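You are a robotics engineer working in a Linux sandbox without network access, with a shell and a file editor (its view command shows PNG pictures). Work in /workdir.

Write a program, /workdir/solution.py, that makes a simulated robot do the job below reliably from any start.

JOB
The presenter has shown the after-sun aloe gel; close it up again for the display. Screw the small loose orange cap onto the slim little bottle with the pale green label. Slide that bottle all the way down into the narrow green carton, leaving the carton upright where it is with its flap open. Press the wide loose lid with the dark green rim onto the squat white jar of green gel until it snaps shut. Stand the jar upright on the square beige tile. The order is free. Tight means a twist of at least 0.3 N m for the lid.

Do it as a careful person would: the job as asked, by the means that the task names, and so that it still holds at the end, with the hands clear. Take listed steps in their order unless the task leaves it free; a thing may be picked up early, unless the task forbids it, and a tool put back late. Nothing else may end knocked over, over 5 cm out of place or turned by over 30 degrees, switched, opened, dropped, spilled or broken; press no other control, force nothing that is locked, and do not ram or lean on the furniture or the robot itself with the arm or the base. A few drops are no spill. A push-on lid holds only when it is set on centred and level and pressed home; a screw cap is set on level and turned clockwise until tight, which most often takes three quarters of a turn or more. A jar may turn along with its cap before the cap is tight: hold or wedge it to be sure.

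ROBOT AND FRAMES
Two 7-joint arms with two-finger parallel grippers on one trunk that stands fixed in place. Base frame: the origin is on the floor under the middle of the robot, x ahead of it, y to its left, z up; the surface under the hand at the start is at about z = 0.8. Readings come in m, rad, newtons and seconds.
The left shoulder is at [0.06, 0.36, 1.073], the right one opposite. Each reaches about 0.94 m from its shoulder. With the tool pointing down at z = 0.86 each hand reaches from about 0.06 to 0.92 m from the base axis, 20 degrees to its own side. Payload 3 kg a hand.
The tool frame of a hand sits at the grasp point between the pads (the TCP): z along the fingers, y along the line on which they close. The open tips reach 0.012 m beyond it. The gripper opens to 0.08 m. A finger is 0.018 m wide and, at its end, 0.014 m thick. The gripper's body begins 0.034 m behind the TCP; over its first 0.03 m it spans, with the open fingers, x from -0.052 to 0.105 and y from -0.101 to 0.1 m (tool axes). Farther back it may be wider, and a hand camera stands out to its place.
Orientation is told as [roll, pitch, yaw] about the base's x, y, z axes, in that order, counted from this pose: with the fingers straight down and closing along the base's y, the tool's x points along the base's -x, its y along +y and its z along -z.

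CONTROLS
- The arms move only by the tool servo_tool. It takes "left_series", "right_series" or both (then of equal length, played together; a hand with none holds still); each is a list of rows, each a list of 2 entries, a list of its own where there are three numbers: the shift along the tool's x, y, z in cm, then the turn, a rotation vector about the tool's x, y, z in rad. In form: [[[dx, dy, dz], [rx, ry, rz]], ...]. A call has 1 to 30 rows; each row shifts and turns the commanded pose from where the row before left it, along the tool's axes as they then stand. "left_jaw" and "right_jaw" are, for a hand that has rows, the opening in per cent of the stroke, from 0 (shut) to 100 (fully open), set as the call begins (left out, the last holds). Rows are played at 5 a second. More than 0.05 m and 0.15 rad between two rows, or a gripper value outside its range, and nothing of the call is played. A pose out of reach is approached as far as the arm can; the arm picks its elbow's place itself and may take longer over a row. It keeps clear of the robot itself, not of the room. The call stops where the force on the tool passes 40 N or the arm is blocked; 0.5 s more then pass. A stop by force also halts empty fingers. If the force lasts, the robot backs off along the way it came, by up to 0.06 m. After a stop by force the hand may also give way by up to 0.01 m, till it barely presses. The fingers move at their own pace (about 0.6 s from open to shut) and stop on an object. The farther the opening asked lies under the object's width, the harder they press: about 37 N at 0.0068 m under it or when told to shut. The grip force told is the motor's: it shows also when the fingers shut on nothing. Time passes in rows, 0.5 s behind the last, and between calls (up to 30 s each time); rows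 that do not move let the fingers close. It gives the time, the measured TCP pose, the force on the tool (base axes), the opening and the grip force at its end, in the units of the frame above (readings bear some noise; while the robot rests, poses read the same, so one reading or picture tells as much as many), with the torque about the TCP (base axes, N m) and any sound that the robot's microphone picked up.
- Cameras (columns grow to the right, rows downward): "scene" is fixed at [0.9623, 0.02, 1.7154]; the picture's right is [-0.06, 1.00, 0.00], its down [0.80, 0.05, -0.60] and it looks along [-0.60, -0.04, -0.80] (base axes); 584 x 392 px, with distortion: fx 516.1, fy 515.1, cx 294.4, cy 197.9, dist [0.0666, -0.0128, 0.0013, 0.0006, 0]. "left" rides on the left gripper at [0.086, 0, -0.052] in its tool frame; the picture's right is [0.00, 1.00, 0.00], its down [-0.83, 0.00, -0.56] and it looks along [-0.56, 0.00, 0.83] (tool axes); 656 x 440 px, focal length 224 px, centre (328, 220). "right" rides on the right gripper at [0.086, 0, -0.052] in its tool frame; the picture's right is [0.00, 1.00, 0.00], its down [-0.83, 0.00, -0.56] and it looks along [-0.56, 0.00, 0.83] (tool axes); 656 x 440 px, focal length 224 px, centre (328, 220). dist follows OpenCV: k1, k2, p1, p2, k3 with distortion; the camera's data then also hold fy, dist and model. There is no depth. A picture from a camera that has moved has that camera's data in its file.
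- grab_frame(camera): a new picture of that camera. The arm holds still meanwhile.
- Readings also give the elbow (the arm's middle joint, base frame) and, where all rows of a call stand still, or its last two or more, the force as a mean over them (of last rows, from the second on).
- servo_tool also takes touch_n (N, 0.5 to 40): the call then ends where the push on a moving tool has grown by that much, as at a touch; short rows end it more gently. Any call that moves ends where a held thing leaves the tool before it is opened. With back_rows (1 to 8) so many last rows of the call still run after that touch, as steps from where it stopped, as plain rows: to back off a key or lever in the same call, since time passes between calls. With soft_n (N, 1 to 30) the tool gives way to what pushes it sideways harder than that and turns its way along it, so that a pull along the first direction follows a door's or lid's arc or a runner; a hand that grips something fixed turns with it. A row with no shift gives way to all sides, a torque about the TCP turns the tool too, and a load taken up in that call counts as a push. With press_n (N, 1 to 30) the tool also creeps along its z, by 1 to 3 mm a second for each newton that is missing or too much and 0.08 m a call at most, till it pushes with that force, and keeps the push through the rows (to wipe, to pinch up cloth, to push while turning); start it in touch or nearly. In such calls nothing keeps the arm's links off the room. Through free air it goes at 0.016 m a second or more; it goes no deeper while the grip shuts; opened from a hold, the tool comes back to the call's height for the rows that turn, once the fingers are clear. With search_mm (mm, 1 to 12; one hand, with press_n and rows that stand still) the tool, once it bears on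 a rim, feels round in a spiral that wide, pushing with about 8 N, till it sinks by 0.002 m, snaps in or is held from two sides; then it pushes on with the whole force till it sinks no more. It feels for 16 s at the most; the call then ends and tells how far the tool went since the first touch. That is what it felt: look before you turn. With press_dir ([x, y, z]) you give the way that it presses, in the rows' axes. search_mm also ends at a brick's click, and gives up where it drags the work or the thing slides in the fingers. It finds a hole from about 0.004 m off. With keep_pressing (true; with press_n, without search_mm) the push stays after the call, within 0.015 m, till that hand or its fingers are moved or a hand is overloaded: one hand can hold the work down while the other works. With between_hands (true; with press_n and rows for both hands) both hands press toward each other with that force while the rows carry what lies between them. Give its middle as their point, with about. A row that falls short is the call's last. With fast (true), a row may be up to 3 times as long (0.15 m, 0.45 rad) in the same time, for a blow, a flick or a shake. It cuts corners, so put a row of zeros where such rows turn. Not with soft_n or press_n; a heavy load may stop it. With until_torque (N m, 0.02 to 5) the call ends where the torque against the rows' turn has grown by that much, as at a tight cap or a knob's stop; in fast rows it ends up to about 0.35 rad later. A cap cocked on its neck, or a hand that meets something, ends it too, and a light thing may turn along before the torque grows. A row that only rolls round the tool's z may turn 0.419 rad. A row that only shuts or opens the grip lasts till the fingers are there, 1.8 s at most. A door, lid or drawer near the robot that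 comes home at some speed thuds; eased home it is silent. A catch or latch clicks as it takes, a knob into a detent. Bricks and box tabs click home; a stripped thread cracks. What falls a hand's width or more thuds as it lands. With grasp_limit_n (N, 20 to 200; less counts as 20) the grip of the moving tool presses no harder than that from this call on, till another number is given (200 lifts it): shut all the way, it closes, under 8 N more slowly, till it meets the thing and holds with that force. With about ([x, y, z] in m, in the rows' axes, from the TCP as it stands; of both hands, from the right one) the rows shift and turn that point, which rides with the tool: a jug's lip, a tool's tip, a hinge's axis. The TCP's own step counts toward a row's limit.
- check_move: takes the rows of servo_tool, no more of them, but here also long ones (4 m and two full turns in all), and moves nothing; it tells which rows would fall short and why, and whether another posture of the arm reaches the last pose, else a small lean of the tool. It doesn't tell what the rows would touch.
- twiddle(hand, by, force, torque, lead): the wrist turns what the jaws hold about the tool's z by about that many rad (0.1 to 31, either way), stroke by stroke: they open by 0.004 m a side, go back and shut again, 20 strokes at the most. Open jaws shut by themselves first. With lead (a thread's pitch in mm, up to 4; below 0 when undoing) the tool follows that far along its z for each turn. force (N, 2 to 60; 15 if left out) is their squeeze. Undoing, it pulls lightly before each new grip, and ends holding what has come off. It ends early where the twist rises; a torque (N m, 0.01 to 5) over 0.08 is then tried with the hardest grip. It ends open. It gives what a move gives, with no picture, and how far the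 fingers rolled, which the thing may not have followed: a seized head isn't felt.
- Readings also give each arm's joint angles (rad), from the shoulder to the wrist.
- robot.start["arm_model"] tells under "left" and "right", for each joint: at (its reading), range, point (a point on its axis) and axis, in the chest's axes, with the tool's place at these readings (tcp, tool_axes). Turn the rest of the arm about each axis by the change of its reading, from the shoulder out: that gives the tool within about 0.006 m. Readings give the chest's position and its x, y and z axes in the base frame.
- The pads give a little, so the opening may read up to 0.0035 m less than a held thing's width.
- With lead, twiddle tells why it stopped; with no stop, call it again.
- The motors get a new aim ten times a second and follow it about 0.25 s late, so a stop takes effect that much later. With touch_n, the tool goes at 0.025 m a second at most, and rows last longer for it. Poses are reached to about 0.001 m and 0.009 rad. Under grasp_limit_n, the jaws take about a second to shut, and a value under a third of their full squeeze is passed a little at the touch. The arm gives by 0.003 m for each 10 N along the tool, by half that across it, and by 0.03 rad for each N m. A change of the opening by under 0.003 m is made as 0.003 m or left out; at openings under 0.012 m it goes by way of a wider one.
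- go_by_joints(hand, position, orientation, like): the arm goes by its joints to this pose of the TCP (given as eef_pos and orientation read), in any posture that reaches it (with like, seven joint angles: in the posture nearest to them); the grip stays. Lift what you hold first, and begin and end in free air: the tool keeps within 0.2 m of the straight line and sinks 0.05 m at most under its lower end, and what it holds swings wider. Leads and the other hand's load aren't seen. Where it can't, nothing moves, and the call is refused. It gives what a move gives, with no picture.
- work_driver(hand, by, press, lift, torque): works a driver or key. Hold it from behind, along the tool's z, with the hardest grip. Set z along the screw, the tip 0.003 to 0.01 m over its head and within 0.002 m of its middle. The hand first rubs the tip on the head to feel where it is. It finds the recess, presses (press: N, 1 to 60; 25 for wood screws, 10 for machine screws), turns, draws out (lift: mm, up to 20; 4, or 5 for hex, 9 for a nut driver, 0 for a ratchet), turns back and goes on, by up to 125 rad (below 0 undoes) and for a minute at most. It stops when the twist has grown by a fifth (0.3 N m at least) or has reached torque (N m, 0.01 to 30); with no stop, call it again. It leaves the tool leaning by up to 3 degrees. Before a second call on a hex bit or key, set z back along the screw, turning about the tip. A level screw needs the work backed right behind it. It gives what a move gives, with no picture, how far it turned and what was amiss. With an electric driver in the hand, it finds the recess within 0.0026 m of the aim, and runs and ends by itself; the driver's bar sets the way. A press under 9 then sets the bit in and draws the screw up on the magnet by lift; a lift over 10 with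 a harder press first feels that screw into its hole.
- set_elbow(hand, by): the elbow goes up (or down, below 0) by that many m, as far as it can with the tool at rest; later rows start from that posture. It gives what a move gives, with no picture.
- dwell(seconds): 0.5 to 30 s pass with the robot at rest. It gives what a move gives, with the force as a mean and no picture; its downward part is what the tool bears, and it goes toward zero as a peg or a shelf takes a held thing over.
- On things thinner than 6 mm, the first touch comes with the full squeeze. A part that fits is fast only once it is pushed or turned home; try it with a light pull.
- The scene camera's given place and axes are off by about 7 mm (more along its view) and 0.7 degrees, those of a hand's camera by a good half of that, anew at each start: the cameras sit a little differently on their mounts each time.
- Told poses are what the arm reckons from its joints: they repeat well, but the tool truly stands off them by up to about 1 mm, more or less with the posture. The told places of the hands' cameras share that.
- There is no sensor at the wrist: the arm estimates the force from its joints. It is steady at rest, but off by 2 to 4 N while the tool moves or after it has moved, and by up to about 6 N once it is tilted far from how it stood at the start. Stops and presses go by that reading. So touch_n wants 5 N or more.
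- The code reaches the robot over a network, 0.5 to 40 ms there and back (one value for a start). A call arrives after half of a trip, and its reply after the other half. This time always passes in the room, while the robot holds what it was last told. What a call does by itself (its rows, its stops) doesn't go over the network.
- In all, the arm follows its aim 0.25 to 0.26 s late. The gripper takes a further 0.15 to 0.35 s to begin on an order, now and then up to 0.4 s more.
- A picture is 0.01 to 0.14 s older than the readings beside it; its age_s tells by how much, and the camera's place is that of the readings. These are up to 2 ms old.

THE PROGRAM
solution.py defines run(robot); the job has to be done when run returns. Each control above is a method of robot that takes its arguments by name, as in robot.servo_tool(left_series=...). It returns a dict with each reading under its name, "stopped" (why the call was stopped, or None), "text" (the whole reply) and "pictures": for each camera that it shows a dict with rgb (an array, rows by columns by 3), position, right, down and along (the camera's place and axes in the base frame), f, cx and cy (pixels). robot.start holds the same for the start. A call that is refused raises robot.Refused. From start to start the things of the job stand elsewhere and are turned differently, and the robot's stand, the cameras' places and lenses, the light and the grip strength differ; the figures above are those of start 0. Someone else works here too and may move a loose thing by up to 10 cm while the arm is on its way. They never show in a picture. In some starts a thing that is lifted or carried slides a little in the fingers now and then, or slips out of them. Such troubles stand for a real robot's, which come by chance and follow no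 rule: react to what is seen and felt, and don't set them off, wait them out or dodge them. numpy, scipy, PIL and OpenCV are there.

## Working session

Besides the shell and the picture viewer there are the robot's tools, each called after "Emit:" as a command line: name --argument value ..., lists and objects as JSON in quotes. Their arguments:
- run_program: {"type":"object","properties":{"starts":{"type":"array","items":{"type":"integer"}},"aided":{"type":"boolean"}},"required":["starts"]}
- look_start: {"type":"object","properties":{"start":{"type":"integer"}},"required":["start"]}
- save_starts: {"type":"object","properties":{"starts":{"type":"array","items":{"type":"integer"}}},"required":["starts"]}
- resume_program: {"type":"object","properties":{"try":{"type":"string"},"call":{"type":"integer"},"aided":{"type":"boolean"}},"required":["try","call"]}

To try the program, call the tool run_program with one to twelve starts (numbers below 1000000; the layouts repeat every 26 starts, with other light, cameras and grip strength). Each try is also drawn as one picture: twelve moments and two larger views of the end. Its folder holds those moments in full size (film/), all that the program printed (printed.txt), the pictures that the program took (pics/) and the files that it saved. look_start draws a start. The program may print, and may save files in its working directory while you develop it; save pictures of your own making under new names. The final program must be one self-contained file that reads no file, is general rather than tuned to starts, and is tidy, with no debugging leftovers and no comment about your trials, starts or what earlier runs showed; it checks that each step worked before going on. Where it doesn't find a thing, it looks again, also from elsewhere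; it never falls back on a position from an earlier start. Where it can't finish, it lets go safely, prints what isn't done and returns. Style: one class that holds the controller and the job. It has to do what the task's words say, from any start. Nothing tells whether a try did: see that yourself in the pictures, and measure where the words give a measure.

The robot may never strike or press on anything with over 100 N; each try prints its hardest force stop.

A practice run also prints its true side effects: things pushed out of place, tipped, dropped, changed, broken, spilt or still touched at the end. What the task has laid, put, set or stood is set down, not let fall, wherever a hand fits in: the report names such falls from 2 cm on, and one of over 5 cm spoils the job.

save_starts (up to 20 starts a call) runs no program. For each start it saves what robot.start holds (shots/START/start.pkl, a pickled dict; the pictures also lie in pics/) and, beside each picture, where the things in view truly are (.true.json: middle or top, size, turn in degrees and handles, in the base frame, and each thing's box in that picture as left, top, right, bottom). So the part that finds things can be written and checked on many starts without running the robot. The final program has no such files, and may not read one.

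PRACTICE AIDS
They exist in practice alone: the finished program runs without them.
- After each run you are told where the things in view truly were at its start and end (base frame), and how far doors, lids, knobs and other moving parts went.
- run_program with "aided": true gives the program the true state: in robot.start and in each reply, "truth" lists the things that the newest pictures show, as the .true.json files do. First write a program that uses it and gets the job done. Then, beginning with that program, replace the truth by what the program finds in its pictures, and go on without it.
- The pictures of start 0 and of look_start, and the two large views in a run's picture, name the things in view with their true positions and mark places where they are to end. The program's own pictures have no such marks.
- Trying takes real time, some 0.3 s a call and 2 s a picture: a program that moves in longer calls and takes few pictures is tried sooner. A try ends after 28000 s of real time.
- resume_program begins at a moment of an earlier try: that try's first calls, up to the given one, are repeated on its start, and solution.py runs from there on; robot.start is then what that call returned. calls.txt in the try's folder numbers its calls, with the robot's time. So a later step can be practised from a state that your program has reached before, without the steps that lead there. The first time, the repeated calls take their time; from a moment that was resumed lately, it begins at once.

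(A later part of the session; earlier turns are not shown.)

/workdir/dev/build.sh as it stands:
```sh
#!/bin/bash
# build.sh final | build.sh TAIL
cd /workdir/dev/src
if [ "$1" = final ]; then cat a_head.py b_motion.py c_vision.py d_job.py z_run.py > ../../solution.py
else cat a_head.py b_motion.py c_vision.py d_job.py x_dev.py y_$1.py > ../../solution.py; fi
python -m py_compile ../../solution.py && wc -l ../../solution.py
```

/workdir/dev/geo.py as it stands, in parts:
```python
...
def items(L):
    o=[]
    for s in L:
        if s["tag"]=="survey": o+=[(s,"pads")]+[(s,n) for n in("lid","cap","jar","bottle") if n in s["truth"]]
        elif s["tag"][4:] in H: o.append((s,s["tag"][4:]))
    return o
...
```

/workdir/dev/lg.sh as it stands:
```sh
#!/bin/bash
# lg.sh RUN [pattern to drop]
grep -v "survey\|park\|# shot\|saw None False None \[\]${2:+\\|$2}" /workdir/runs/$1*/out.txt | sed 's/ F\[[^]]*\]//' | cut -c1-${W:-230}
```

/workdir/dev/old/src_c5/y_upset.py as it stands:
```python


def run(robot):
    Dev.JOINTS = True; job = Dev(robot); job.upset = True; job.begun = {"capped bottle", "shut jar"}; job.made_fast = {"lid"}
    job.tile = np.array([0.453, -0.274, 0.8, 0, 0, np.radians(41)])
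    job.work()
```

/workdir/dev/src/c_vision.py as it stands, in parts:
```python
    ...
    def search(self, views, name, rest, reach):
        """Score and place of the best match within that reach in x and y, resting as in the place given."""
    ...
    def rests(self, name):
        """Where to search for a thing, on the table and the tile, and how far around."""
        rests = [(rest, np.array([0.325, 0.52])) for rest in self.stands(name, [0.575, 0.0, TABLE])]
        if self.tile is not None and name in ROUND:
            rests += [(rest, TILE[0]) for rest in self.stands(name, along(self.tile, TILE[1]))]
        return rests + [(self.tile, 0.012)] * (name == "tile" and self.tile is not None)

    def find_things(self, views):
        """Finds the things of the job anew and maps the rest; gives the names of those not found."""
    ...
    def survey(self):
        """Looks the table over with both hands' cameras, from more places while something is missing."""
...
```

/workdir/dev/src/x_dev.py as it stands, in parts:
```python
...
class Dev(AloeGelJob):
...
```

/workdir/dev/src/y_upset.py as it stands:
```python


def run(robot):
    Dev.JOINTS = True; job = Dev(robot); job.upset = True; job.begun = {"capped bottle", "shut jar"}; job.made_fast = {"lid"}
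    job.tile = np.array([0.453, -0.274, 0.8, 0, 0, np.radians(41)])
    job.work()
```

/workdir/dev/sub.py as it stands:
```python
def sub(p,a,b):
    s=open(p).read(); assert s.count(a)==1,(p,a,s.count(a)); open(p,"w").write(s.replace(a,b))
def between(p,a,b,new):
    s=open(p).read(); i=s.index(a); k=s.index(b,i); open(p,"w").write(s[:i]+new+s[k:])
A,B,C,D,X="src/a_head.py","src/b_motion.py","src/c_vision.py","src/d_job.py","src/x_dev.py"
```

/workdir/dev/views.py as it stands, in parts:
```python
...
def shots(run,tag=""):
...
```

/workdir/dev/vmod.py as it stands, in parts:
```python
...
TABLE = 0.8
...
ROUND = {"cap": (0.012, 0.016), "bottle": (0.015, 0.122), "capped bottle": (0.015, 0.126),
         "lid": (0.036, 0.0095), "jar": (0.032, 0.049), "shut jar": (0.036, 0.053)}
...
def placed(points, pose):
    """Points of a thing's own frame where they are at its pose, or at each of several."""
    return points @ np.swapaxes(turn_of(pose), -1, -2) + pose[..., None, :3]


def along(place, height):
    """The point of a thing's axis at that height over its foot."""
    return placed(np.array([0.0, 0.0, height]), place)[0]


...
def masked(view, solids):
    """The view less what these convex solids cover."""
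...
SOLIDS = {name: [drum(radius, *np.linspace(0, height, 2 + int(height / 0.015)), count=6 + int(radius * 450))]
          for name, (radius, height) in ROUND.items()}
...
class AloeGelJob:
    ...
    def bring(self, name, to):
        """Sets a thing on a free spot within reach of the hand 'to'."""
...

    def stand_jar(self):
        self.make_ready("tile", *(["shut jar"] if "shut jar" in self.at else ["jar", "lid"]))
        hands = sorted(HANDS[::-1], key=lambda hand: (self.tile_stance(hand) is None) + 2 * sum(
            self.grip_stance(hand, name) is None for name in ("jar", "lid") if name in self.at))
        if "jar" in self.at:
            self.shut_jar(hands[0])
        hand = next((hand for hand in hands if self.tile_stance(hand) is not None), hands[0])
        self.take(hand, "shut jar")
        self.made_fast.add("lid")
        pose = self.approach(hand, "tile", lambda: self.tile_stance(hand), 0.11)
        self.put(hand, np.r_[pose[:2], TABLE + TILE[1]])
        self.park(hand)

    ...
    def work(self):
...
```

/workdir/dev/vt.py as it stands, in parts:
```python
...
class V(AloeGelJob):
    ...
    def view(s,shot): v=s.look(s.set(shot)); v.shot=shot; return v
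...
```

```bash
cd /workdir/dev; python - <<'E'
from sub import *
sub(D,'''    def stand_jar(self):
''','''    def stand_jar(self):
        if "jar" in self.at and "lid" not in self.at:
            # The lid may lean on the jar or lie hidden behind it.
            self.bring("jar", "right")
            self.survey()
''')
open("src/y_upset.py","w").write('''

def run(robot):
    job = Dev(robot); job.upset = True; job.begun = {"capped bottle", "full carton", "shut jar"}; job.made_fast = {"cap"}
    job.work()
''')
E
./build.sh upset; sed -n 105,120p /workdir/runs/023_start2020/calls.txt | cut -c1-150; sed -n 136,146p /workdir/runs/023_start2020/out.txt | cut -c1-200
```

```text
1217 ../../solution.py
105 168.2 s servo_tool
106 169.3 s servo_tool
107 170.2 s servo_tool
108 170.3 s grab_frame
109 172.5 s servo_tool
110 174.0 s servo_tool
111 175.5 s servo_tool
112 176.8 s servo_tool
113 178.0 s servo_tool
114 182.7 s servo_tool
115 184.0 s servo_tool
116 186.2 s servo_tool
117 186.2 s grab_frame
118 188.1 s servo_tool
119 188.1 s grab_frame
120 191.4 s servo_tool
  # DROP lid
111 t176 approach/travel r [0.5814,0.1327,0.9266][-0.002,0.002,0.667] F[1.5,-0.7,1.1] Tz0.0/0.24 o0.0799 g0.0    
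112 t177 approach/travel r [0.5814,0.1327,0.9266][-0.002,0.002,0.667] F[1.2,-0.9,1.0] Tz0.01/0.25 o0.0 g27.1    
  # SETBACK RuntimeError: the lid slipped out of the right hand
113 t178 let_go/park r [0.5822,0.1326,1.0608][-0.002,0.0,0.667] F[0.6,2.0,-0.8] Tz0.02/0.15 o0.0 g27.6    
114 t183 let_go/park r [0.3298,-0.5601,1.1991][0.002,-0.002,0.0] F[-1.1,0.2,0.7] Tz-0.13/0.16 o0.0 g27.3    
115 t184 survey/jaws l [0.3275,0.5593,1.1998][-0.002,0.002,0.009] F[0.5,-0.1,-1.1] Tz0.17/-0.07 o0.08 g0.1    
116 t186 survey l [0.5491,0.2991,1.1305][0.002,0.347,0.0] F[-0.5,0.0,0.9] Tz0.06/-0.07 o0.08 g0.0    
  # shot 21 survey
118 t188 survey l [0.5483,0.0599,1.1298][0.002,0.346,0.0] F[-0.4,1.9,1.0] Tz0.09/-0.06 o0.08 g0.0    
  # shot 22 survey
```

Emit:
resume_program --try "023_start2020" --call 115 --aided true

```text
start 2020: the program ran to its end; ended at 1884 s after 784 calls; force stops 0; side effects: none; picture: runs/024_start2020/film.png
truly, at the start (base frame, m): aloe gel bottle middle [0.406, 0.239, 0.861], turned -47.0 degrees; gel carton top [0.471, -0.08, 0.802], turned 40.0 degrees; aloe gel jar middle [0.504, 0.169, 0.825], turned -172.0 degrees; swatch tile middle [0.539, -0.232, 0.806], turned 170.0 degrees; gel carton lid middle [0.445, -0.049, 0.94], turned to 170.0 degrees (shut 0.0, open 170.0); gel carton tuck flap middle [0.434, -0.036, 0.95], turned to 19.5 degrees (shut 0.0, open 80.0); gel carton middle [0.471, -0.08, 0.868], turned 40.0 degrees; lid middle [0.48, 0.23, 0.808], turned -90.0 degrees; lid middle [0.65, -0.09, 0.805], turned -90.0 degrees; pink shuttlecock middle [0.768, -0.166, 0.821], turned -41.0 degrees; blue shuttlecock middle [0.755, -0.268, 0.821], turned 25.0 degrees; blue badminton racket middle [0.861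, 0.284, 0.814], turned 110.0 degrees; face mask sachet middle [0.82, 0.152, 0.802]; red badminton racket middle [0.907, 0.457, 0.81], turned -86.0 degrees
truly, at the end (base frame, m): gel carton top [0.471, -0.08, 0.802], turned 40.0 degrees; aloe gel jar middle [0.501, 0.198, 0.825], turned 154.0 degrees; swatch tile middle [0.539, -0.232, 0.806], turned 170.0 degrees; water mist bottle trigger middle [0.58, -0.669, 0.98], turned to -0.0 degrees (shut 0.0, open 20.0); makeup brush middle [0.42, -0.63, 0.816], turned -70.0 degrees; water mist bottle middle [0.58, -0.7, 0.912], turned -90.0 degrees
truly, parts that move: gel carton lid turns from 0 (shut) to 170 (open) degrees: 170 at the start, 170 to 170 on the way, 170 at the end; gel carton tuck flap turns from 0 (shut) to 80 (open) degrees: 19.5 at the start, 19.5 to 19.5 on the way, 19.5 at the end; water mist bottle trigger turns from 0 (shut) to 20 (open) degrees: -0 at the start, -0 to -0 on the way, -0 at the end; face mask box lid turns from 0 (shut) to 170 (open) degrees: -0 at the start, -0 to -0 on the way, -0 at the end; body mask box lid turns from 0 (shut) to 170 (open) degrees: -0 at the start, -0 to -0 on the way, -0 at the end
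Setback: the lid is not to be seen
Setback: the lid is not to be seen
Setback: the lid is not to be seen
Setback: the lid is not to be seen
Setback: the lid is not to be seen
Setback: the lid is not to be seen
Setback: the lid is not to be seen
Setback: the lid is not to be seen
Setback: the lid is not to be seen
Setback: the lid is not to be seen
Not done: the jar is not shut and on its tile
```

```bash
cd /workdir/dev; W=260 ./lg.sh 024_start2020 | head -50
```

```text
  # found {'full carton': (0.91, [-1.6, 1.4, 0.0], 0.0), 'jar': (0.8, [-1.4, 0.8, -0.5], 0.0), 'tile': (0.97, [0.1, 3.9, 0.0], 0.0)} missing [('lid', 0.36)] 2657
  # found {'full carton': (0.91, [-1.7, 1.4, 0.0], 0.0), 'jar': (0.77, [-1.8, 0.1, -0.5], 0.0), 'tile': (0.95, [-0.0, 3.4, 0.0], 0.0)} missing [('lid', 0.33)] 2646
  # found {'full carton': (0.92, [-1.8, 1.7, 0.0], 0.0), 'jar': (0.8, [-1.9, 0.3, -0.5], 0.0), 'tile': (0.95, [-0.4, 3.5, 0.0], 0.0)} missing [('lid', 0.34)] 2649
30 t251 pick/jaws r [0.3306,-0.5584,1.2009][-0.004,0.005,0.005] Tz-0.06/0.12 o0.0794 g0.0    
31 t255 approach/travel r [0.5776,0.1404,0.9992][0.005,-0.002,1.555] Tz-0.04/0.03 o0.0794 g0.1    
  # saw jar True (0.64, [-1.7, -0.2, -0.5]) []
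33 t257 approach/travel r [0.5785,0.1396,0.875][0.0,0.003,1.553] Tz0.13/0.08 o0.0794 g0.1    
  # saw jar False (0.48, [-1.7, -0.2, -0.5]) []
35 t260 approach/travel r [0.5798,0.1387,0.9995][0.003,0.0,0.349] Tz-0.05/0.17 o0.0794 g0.1    
  # saw jar True (0.84, [-2.3, -0.1, -0.5]) []
37 t263 approach/travel r [0.5798,0.1384,0.8752][0.002,0.005,1.55] Tz0.0/0.12 o0.0794 g0.0    
38 t264 bring/pick r [0.5783,0.1386,0.8534][-0.003,-0.002,1.55] Tz-0.06/0.07 o0.0794 g0.0    
39 t266 pick/touch r [0.5785,0.1381,0.8349][-0.003,0.0,1.55] Tz-0.07/0.01 o0.0794 g0.0    
40 t267 pick/jaws r [0.5785,0.1383,0.8353][-0.003,0.002,1.55] Tz-0.13/0.02 o0.0628 g34.7    jar[0.579,0.139,0.825]y-163t0 lid[0.595,0.1,0.832]y-80t55
41 t268 bring/pick r [0.5785,0.1386,0.86][0.0,0.004,1.55] Tz-0.08/0.01 o0.0628 g34.6    jar[0.579,0.139,0.849]y-163t1 lid[0.602,0.075,0.805]y120t180
42 t269 bring/pick r [0.5792,0.1391,0.8946][0.0,0.004,1.55] Tz-0.01/0.01 o0.0628 g35.3    jar[0.58,0.14,0.884]y-163t1
  # held jar 0.0 [ 0.0007  0.     -0.0353  0.     -0.002   0.    ] [-0.8, -0.3, -0.2]
44 t272 put/travel r [0.4997,0.1991,0.8658][0.005,-0.002,0.826] Tz0.04/0.03 o0.0628 g35.2    jar[0.501,0.2,0.855]y156t1
45 t274 put/touch r [0.4995,0.1993,0.8354][0.001,-0.002,0.817] Tz-0.02/0.12 o0.0628 g34.8  TOUCH  jar[0.501,0.2,0.825]y155t1
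46 t275 release/jaws r [0.4995,0.1992,0.8352][0.001,-0.002,0.817] Tz-0.02/0.12 o0.0798 g0.0    jar[0.501,0.2,0.825]y156t0
47 t276 bring/put r [0.4998,0.1996,0.8853][0.002,0.002,0.817] Tz0.0/0.14 o0.0798 g0.1    
  # found {'full carton': (0.9, [-2.2, 1.0, 0.0], 0.0), 'jar': (0.88, [-2.9, 1.8, -0.5], 0.0), 'tile': (0.97, [-0.2, 3.6, 0.0], 0.0)} missing [('lid', 0.17)] 2676
  # found {'full carton': (0.9, [-2.2, 1.1, 0.0], 0.0), 'jar': (0.85, [-2.0, 1.5, -0.5], 0.0), 'tile': (0.95, [-0.1, 3.6, 0.0], 0.0)} missing [('lid', 0.16)] 2672
  # found {'full carton': (0.91, [-2.1, 1.7, 0.0], 0.0), 'jar': (0.86, [-1.9, 1.9, -0.5], 0.0), 'tile': (0.95, [-0.4, 3.8, 0.0], 0.0)} missing [('lid', 0.16)] 2670
  # SETBACK RuntimeError: the lid is not to be seen
  # found {'full carton': (0.92, [-2.0, 1.2, 0.0], 0.0), 'jar': (0.89, [-2.6, 1.8, -0.5], 0.0), 'tile': (0.98, [0.2, 3.5, 0.0], 0.0)} missing [('lid', 0.13)] 2690
  # found {'full carton': (0.92, [-2.2, 1.2, 0.0], 0.0), 'jar': (0.87, [-2.2, 1.9, -0.5], 0.0), 'tile': (0.95, [0.1, 3.3, 0.0], 0.0)} missing [('lid', 0.17)] 2672
  # found {'full carton': (0.92, [-2.0, 1.7, 0.0], 0.0), 'jar': (0.88, [-2.5, 2.6, -0.5], 0.0), 'tile': (0.94, [-0.2, 3.6, 0.0], 0.0)} missing [('lid', 0.15)] 2674
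106 t421 pick/jaws r [0.3301,-0.5591,1.2016][-0.003,0.003,-0.002] Tz-0.01/0.06 o0.0798 g0.0    
107 t426 approach/travel r [0.499,0.2025,0.9993][0.002,0.003,2.215] Tz-0.09/0.12 o0.0798 g0.0    
  # saw jar True (0.97, [-0.2, -0.6, -0.5]) []
109 t428 approach/travel r [0.5005,0.1991,0.875][0.002,0.003,2.215] Tz0.0/0.11 o0.0798 g0.1    
  # saw jar True (0.84, [-0.2, -0.0, -0.5]) []
111 t430 bring/pick r [0.4994,0.201,0.8523][0.003,-0.005,2.223] Tz0.03/0.19 o0.0798 g0.0    
112 t431 pick/touch r [0.5008,0.2008,0.835][0.002,0.003,2.215] Tz-0.04/0.18 o0.0798 g0.0    
113 t433 pick/jaws r [0.5007,0.2008,0.8348][0.002,0.003,2.215] Tz-0.06/0.19 o0.0625 g35.0    
114 t434 bring/pick r [0.5008,0.2003,0.86][0.002,0.003,2.215] Tz-0.13/0.19 o0.0625 g35.2    jar[0.502,0.2,0.85]y156t0
115 t435 bring/pick r [0.5007,0.2005,0.8948][0.003,0.003,2.215] Tz-0.01/0.19 o0.0625 g34.7    jar[0.501,0.2,0.885]y156t0
  # held jar 0.0 [-0.0006  0.     -0.0348  0.     -0.003   0.    ] [-0.9, -0.1, -0.5]
117 t436 put/travel r [0.4996,0.2002,0.865][-0.004,0.0,2.215] Tz-0.07/0.13 o0.0625 g34.9    jar[0.5,0.2,0.855]y156t0
118 t439 put/touch r [0.5004,0.2004,0.835][-0.004,0.002,2.215] Tz-0.02/0.13 o0.0625 g34.9  TOUCH  jar[0.501,0.2,0.825]y156t0
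119 t440 release/jaws r [0.5004,0.2004,0.8349][-0.004,0.002,2.215] Tz-0.02/0.13 o0.0794 g0.1    
120 t441 bring/put r [0.4996,0.1998,0.8849][-0.004,0.002,2.215] Tz-0.05/0.17 o0.0794 g0.0    
  # found {'full carton': (0.92, [-2.0, 1.2, 0.0], 0.0), 'jar': (0.89, [-2.5, 1.7, -0.5], 0.0), 'tile': (0.98, [-0.1, 3.5, 0.0], 0.0)} missing [('lid', 0.17)] 2694
  # found {'full carton': (0.92, [-2.1, 1.2, 0.0], 0.0), 'jar': (0.86, [-2.2, 1.8, -0.5], 0.0), 'tile': (0.96, [0.3, 3.3, 0.0], 0.0)} missing [('lid', 0.13)] 2677
  # found {'full carton': (0.93, [-2.0, 1.7, 0.0], 0.0), 'jar': (0.88, [-2.3, 2.4, -0.5], 0.0), 'tile': (0.95, [-0.1, 3.5, 0.0], 0.0)} missing [('lid', 0.16)] 2678
  # SETBACK RuntimeError: the lid is not to be seen
  # found {'full carton': (0.92, [-2.2, 1.5, 0.0], 0.0), 'jar': (0.89, [-2.5, 1.8, -0.5], 0.0), 'tile': (0.97, [0.0, 3.7, 0.0], 0.0)} missing [('lid', 0.19)] 2702
  # found {'full carton': (0.92, [-2.3, 1.5, 0.0], 0.0), 'jar': (0.86, [-2.0, 1.8, -0.5], 0.0), 'tile': (0.94, [0.1, 3.3, 0.0], 0.0)} missing [('lid', 0.16)] 2668
  # found {'full carton': (0.92, [-1.9, 1.7, 0.0], 0.0), 'jar': (0.87, [-2.1, 2.4, -0.5], 0.0), 'tile': (0.94, [-0.2, 3.6, 0.0], 0.0)} missing [('lid', 0.24)] 2666
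```

View /workdir/runs/024_start2020/film.png

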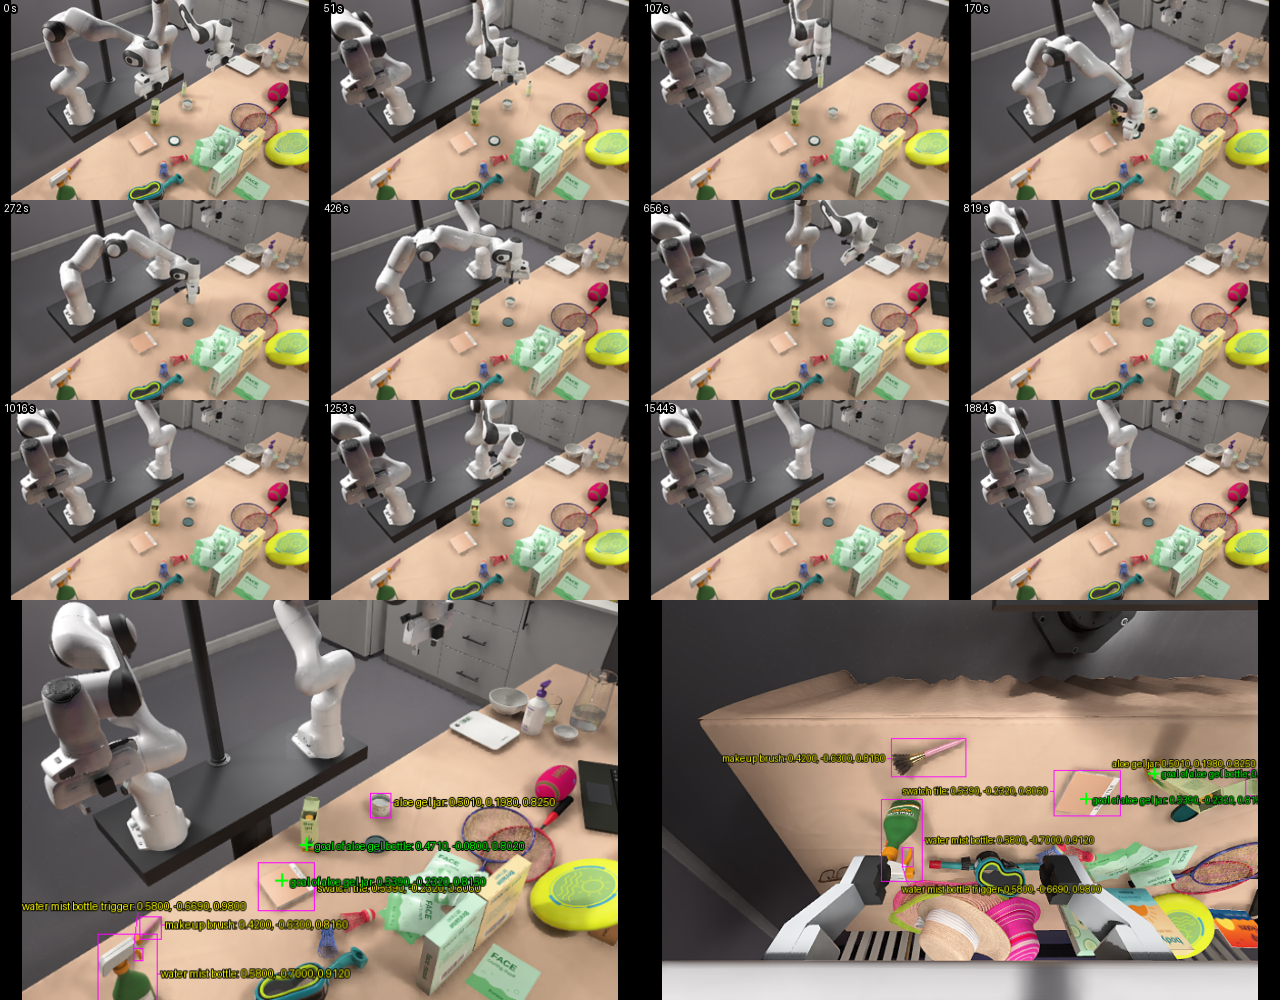

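```bash
cd /workdir/dev; python - <<'E'
from sub import *
sub(D,'''        if "jar" in self.at and "lid" not in self.at:
            # The lid may lean on the jar or lie hidden behind it.
            self.bring("jar", "right")
            self.survey()
''','')
E
cat > t34.py <<'E'
from vt import *
for r in ["023_start2020","023_start2011","023_start2010","023_start2018"]:
    A=shots("/workdir/runs/"+r); j=V(); [j.view(s) for s in A[:4]]
    k=[i for i,s in enumerate(A) if s["load"] and s["load"][0]=="lid"][0]; S=[s for s in A[k:] if s["tag"]=="survey"][:4]
    vs=[j.view(s) for s in S]; j.upset=True; j.begun={"shut jar","full carton","capped bottle"}; m=j.find_things(vs)
    vm=[masked(v,[placed(s,p) for n,p in j.at.items() if n not in("lid","tile") for s in SOLIDS[n]]) for v in vs]
    print(r,S[3]["truth"]["lid"]["centre"],S[3]["truth"]["lid"]["tilt"])
    for W,lab in((vs,"free"),(vm,"masked")):
        for p in (0,.7,.85,1.0,1.15):
            s,q=j.search(W,"lid",np.r_[j.at["jar"][:2],TABLE+.036*np.sin(p),0,p,0],.07); print("  ",lab,p,round(s,2),np.round(along(q,.0047),3),round(q[5],2))
E
timeout 550 python t34.py
```

```text
023_start2020 [0.594, 0.099, 0.832] 56
   free 0 0.47 [0.597 0.118 0.805] 0.0
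   free 0.7 0.68 [0.591 0.105 0.827] -1.11
   free 0.85 0.75 [0.591 0.104 0.83 ] -1.23
   free 1.0 0.88 [0.591 0.101 0.833] -1.24
   free 1.15 0.78 [0.59  0.1   0.835] -1.3
   masked 0 0.38 [0.598 0.117 0.805] 0.0
   masked 0.7 0.6 [0.592 0.106 0.827] 5.01
   masked 0.85 0.63 [0.591 0.104 0.83 ] -1.2
   masked 1.0 0.64 [0.591 0.101 0.833] -1.23
   masked 1.15 0.67 [0.591 0.099 0.835] -1.24
023_start2011 [0.6, 0.016, 0.831] 52
   free 0 0.48 [0.608 0.026 0.805] 0.0
   free 0.7 0.72 [0.603 0.019 0.827] 4.78
   free 0.85 0.87 [0.601 0.016 0.83 ] 4.76
   free 1.0 0.85 [0.601 0.015 0.833] -1.59
   free 1.15 0.74 [0.6   0.012 0.835] -1.58
   masked 0 0.62 [0.608 0.026 0.805] 0.0
   masked 0.7 0.72 [0.602 0.019 0.827] -1.59
   masked 0.85 0.78 [0.601 0.016 0.83 ] -1.53
   masked 1.0 0.81 [0.6   0.015 0.833] -1.6
   masked 1.15 0.63 [0.6   0.011 0.835] -1.58
023_start2010 [0.545, 0.052, 0.805] 0
   free 0 0.03 [0.421 0.19  0.805] 0.0
   free 0.7 0.09 [0.447 0.187 0.827] 1.51
   free 0.85 0.13 [0.434 0.19  0.83 ] 1.98
   free 1.0 0.13 [0.411 0.172 0.833] 2.06
   free 1.15 0.14 [0.413 0.166 0.835] 2.37
   masked 0 0.04 [0.515 0.103 0.805] 0.0
   masked 0.7 0.52 [0.542 0.052 0.827] 2.92
   masked 0.85 0.46 [0.542 0.044 0.83 ] 3.96
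   masked 1.0 0.45 [0.541 0.043 0.833] 3.96
   masked 1.15 0.36 [0.538 0.042 0.835] -2.52
023_start2018 [0.484, 0.149, 0.805] 0
   free 0 0.8 [0.482 0.15  0.805] 0.0
   free 0.7 0.16 [0.383 0.283 0.827] 1.45
   free 0.85 0.48 [0.482 0.139 0.83 ] -1.28
   free 1.0 0.44 [0.482 0.135 0.833] -1.26
   free 1.15 0.42 [0.482 0.132 0.835] 4.29
   masked 0 0.8 [0.482 0.15  0.805] 0.0
   masked 0.7 0.49 [0.482 0.142 0.827] 4.94
   masked 0.85 0.47 [0.482 0.139 0.83 ] -1.28
   masked 1.0 0.41 [0.482 0.135 0.833] -1.22
   masked 1.15 0.42 [0.482 0.131 0.835] 5.02
```

```bash
cd /workdir/dev; python - <<'E'
from sub import *
sub(C,'''        """Where to search for a thing, on the table and the tile, and how far around."""
''','''        """Where to search for a thing and how far around: on the table, on the tile, or leaning on the jar."""
''')
sub(C,'''        return rests + [(self.tile, 0.012)]''','''        if self.upset and name == "lid" and "jar" in self.at:
            rests += [(self.at["jar"] + [0, 0, ROUND[name][0] * np.sin(pitch), 0, pitch, 0], 0.07) for pitch in (0.8, 1.0)]
        return rests + [(self.tile, 0.012)]''')
E
./build.sh upset; timeout 500 python t33.py
```

```text
1215 ../../solution.py
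023_start2020 117 [] 5.0 {'jar': [0.579, 0.14, 0.8, 0.0, 0.0, 0.0], 'lid': [0.59, 0.105, 0.83, 0.0, 1.0, -1.229]} [0.594, 0.099, 0.832] 56 [0.37, 0.62, 0.64]
023_start2011 158 [] 7.5 {'jar': [0.601, 0.06, 0.8, 0.0, 0.0, 0.0], 'lid': [0.601, 0.019, 0.83, 0.0, 1.0, -1.604]} [0.6, 0.016, 0.831] 52 [0.62, 0.74, 0.81]
023_start2010 104 [] 4.3 {'jar': [0.432, 0.153, 0.8, 0.0, 0.0, 0.0], 'lid': [0.547, 0.052, 0.8, 0.0, 0.0, 0.0]} [0.545, 0.052, 0.805] 0 [0.99, 0.46, 0.31]
023_start2018 88 [] 4.2 {'jar': [0.405, 0.242, 0.8, 0.0, 0.0, 0.0], 'lid': [0.482, 0.15, 0.8, 0.0, 0.0, 0.0]} [0.484, 0.149, 0.805] 0 [0.8, 0.47, 0.42]
```

Emit:
resume_program --try "023_start2020" --call 115 --aided true

```text
start 2020: the program ran to its end; ended at 326 s after 84 calls; force stops 0; side effects: none; picture: runs/025_start2020/film.png
truly, at the start (base frame, m): aloe gel bottle middle [0.406, 0.239, 0.861], turned -47.0 degrees; gel carton top [0.471, -0.08, 0.802], turned 40.0 degrees; aloe gel jar middle [0.504, 0.169, 0.825], turned -172.0 degrees; swatch tile middle [0.539, -0.232, 0.806], turned 170.0 degrees; gel carton lid middle [0.445, -0.049, 0.94], turned to 170.0 degrees (shut 0.0, open 170.0); gel carton tuck flap middle [0.434, -0.036, 0.95], turned to 19.5 degrees (shut 0.0, open 80.0); gel carton middle [0.471, -0.08, 0.868], turned 40.0 degrees; lid middle [0.48, 0.23, 0.808], turned -90.0 degrees; lid middle [0.65, -0.09, 0.805], turned -90.0 degrees; pink shuttlecock middle [0.768, -0.166, 0.821], turned -41.0 degrees; blue shuttlecock middle [0.755, -0.268, 0.821], turned 25.0 degrees; blue badminton racket middle [0.861, 0.284, 0.814], turned 110.0 degrees; face mask sachet middle [0.82, 0.152, 0.802]; red badminton racket middle [0.907, 0.457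, 0.81], turned -86.0 degrees
truly, at the end (base frame, m): aloe gel bottle middle [0.471, -0.08, 0.863], turned -166.0 degrees; gel carton top [0.471, -0.08, 0.802], turned 40.0 degrees; aloe gel jar middle [0.535, -0.22, 0.837], turned 170.0 degrees; swatch tile middle [0.539, -0.232, 0.806], turned 170.0 degrees; water mist bottle trigger middle [0.58, -0.669, 0.98], turned to -0.0 degrees (shut 0.0, open 20.0); makeup brush middle [0.42, -0.63, 0.816], turned -70.0 degrees; water mist bottle middle [0.58, -0.7, 0.912], turned -90.0 degrees
truly, parts that move: gel carton lid turns from 0 (shut) to 170 (open) degrees: 170 at the start, 170 to 170 on the way, 170 at the end; gel carton tuck flap turns from 0 (shut) to 80 (open) degrees: 19.5 at the start, 19.5 to 19.5 on the way, 19.5 at the end; water mist bottle trigger turns from 0 (shut) to 20 (open) degrees: -0 at the start, -0 to -0 on the way, -0 at the end; kitchen scale tare button slides from 0 (shut) to 2 (open) mm: -0 at the start, -0 to -0 on the way, -0 at the end
```

```bash
cd /workdir/dev; W=250 ./lg.sh 025_start2020 "approach/travel" | sed 's/(.E.,.*\])//' | head -50; grep -n "survey/jaws" /workdir/runs/023_start2011/out.txt | cut -c1-60 | head -8
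```

```text
  # found {'full carton': (0.92, [-1.8, 1.3, 0.0], 0.0), 'jar': (0.81, [-1.6, 0.8, -0.5], 0.0), 'lid': (0.63, [-3.1, 1.8, 1.0], 1.0), 'tile': (0.99, [0.2, 3.8, 0.0], 0.0)} missing [] 2630
14 t213 pick/jaws l [0.3311,0.5604,1.1983][-0.002,0.005,-0.002] Tz0.17/0.07 o0.08 g0.0    
  # saw lid True (0.59, [-0.3, 1.7, 1.0]) []
  # saw lid True (0.79, [-1.4, 2.0, 1.0]) []
19 t220 bring/pick l [0.5951,0.0934,0.8568][0.004,0.0,-1.224] Tz0.06/0.06 o0.08 g0.0    
20 t221 pick/touch l [0.5954,0.0936,0.8377][0.004,0.0,-1.224] Tz0.11/0.09 o0.08 g0.0    
21 t223 pick/jaws l [0.5953,0.0936,0.8375][0.003,0.0,-1.229] Tz0.05/0.08 o0.0708 g34.5    lid[0.594,0.099,0.833]y-80t55
22 t224 bring/pick l [0.5953,0.0937,0.8632][0.003,0.0,-1.229] Tz0.04/0.06 o0.0708 g35.2    lid[0.594,0.099,0.858]y-80t55
23 t225 bring/pick l [0.5951,0.0939,0.8975][0.002,0.0,-1.229] Tz0.03/0.09 o0.0708 g34.9    lid[0.593,0.099,0.892]y-80t55
  # held lid 1.0 [-0.0085  0.     -0.0085  0.0084  0.9651  0.    ] [0.6, -0.9, -0.2]
25 t229 put/travel l [0.6397,0.2791,0.8548][-0.007,-0.56,-1.091] Tz-0.02/0.04 o0.0708 g35.0    lid[0.639,0.281,0.848]y-69t23
26 t232 put/touch l [0.6398,0.2807,0.8234][-0.003,-0.569,-1.093] Tz-0.11/-0.01 o0.0707 g34.4  TOUCH  lid[0.639,0.282,0.816]y-69t14
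27 t233 release/jaws l [0.64,0.28,0.8236][-0.003,-0.569,-1.093] Tz-0.16/-0.01 o0.08 g0.2    lid[0.639,0.283,0.805]y-69t0
28 t234 bring/put l [0.6276,0.3043,0.8651][-0.005,-0.569,-1.091] Tz-0.18/-0.03 o0.08 g0.1    
  # found {'full carton': (0.9, [-1.8, 1.1, 0.0], 0.0), 'jar': (0.92, [-1.9, 1.3, -0.5], 0.0), 'lid': (0.86, [-3.7, 1.8, 0.0], 0.0), 'tile': (0.98, [-0.0, 3.4, 0.0], 0.0)} missing [] 2653
44 t266 pick/jaws l [0.3308,0.5603,1.1994][0.002,0.002,-0.003] Tz0.04/0.02 o0.08 g0.0    
  # saw lid True (0.98, [-1.7, -0.1, 0.0]) []
  # saw lid True (0.91, [-1.1, -0.3, 0.0]) []
49 t272 take/pick l [0.6388,0.2818,0.8323][-0.002,-0.002,0.311] Tz0.07/-0.03 o0.08 g0.0    
50 t274 pick/touch l [0.6379,0.282,0.814][0.0,-0.002,0.311] Tz-0.14/-0.04 o0.08 g0.0    
51 t275 pick/jaws l [0.6377,0.2826,0.8141][-0.002,-0.002,0.304] Tz-0.04/-0.06 o0.0708 g35.2    lid[0.639,0.283,0.805]y-68t0
52 t276 take/pick l [0.6375,0.2833,0.839][-0.003,0.003,0.304] Tz0.07/-0.05 o0.0708 g34.8    lid[0.639,0.284,0.83]y-68t0
53 t278 take/pick l [0.6379,0.2825,0.8739][-0.003,0.003,0.304] Tz0.02/-0.04 o0.0708 g34.9    lid[0.639,0.283,0.865]y-68t0
  # held lid 0.97 [ 0.0011 -0.     -0.0143  0.0025  0.0045  0.    ] [-0.0, -0.2, -0.4]
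  # held lid 1.0 [ 0.0011  0.     -0.0144  0.005   0.0048  0.    ] [0.3, -0.6, -0.9]
  # saw jar True (1.0, [-0.8, -0.1, -0.5]) []
57 t281 shut_jar/set_on l [0.5787,0.1385,0.8679][0.002,-0.004,-0.483] Tz0.12/0.03 o0.0708 g35.6    lid[0.58,0.138,0.859]y-113t0
58 t283 set_on/touch l [0.5797,0.1398,0.8582][-0.007,-0.002,-0.491] Tz0.09/0.04 o0.0708 g34.9  TOUCH  lid[0.581,0.139,0.849]y-114t0
59 t284 stand_jar/shut_jar l [0.5801,0.1397,0.858][-0.005,-0.002,-0.491] Tz0.11/0.04 o0.0708 g34.9    
60 t285 stand_jar/shut_jar l [0.5798,0.1392,0.857][-0.004,-0.005,-0.49] Tz0.13/0.03 o0.0708 g35.0   snap jar[0.581,0.139,0.824]y-162t0 lid[0.581,0.139,0.848]y-114t0
61 t287 stand_jar/shut_jar l [0.5793,0.1395,0.8819][-0.007,0.0,-0.491] Tz0.08/0.05 o0.0708 g35.0    jar[0.58,0.139,0.849]y-162t0 lid[0.58,0.139,0.873]y-114t0
  # held shut jar 0.97 [ 0.0009  0.0002 -0.0584  0.0036  0.0068  0.    ] [0.5, -0.1, -1.1]
  # saw tile True (0.96, [0.9, 2.8, 0.0]) []
64 t294 put/travel l [0.5341,-0.2197,0.9014][0.002,-0.01,-0.97] Tz0.17/0.03 o0.0708 g34.5    jar[0.535,-0.221,0.869]y170t0 lid[0.535,-0.221,0.893]y-141t0
65 t297 put/touch l [0.5346,-0.2195,0.8689][0.0,-0.009,-0.969] Tz0.1/0.04 o0.0708 g35.3  TOUCH  jar[0.535,-0.22,0.837]y170t0 lid[0.535,-0.22,0.86]y-141t0
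66 t298 release/jaws l [0.5341,-0.2192,0.8688][0.0,-0.009,-0.969] Tz0.13/0.03 o0.08 g0.1    
67 t299 stand_jar/put l [0.5335,-0.2187,0.919][0.0,-0.009,-0.969] Tz0.03/0.04 o0.08 g0.1    
  # found {'full carton': (0.9, [-2.3, 1.3, 0.0], 0.0), 'shut jar': (0.9, [-2.6, 2.3, -0.5], 0.0), 'tile': (0.96, [-0.9, 3.3, 0.0], 0.0)} missing [] 2674
3:3 t7 survey/jaws l [0.3296,0.5602,1.2004][0.0,0.0,0.0] F[0
9:9 t17 survey/jaws r [0.329,-0.5599,1.1989][0.0,0.0,0.002] 
135:109 t175 survey/jaws l [0.3301,0.5601,1.1999][-0.002,0.0
141:115 t183 survey/jaws r [0.3297,-0.5592,1.1987][0.005,0.0
194:156 t261 survey/jaws l [0.3307,0.56,1.1972][-0.005,-0.00
200:162 t271 survey/jaws r [0.3299,-0.5598,1.2002][0.0,-0.00
244:196 t334 survey/jaws l [0.33,0.5597,1.2005][0.005,0.0,-0
250:202 t344 survey/jaws r [0.3301,-0.5604,1.1989][0.004,-0.
```

```bash
cd /workdir/dev; ./build.sh plain
```

```text
1214 ../../solution.py
```

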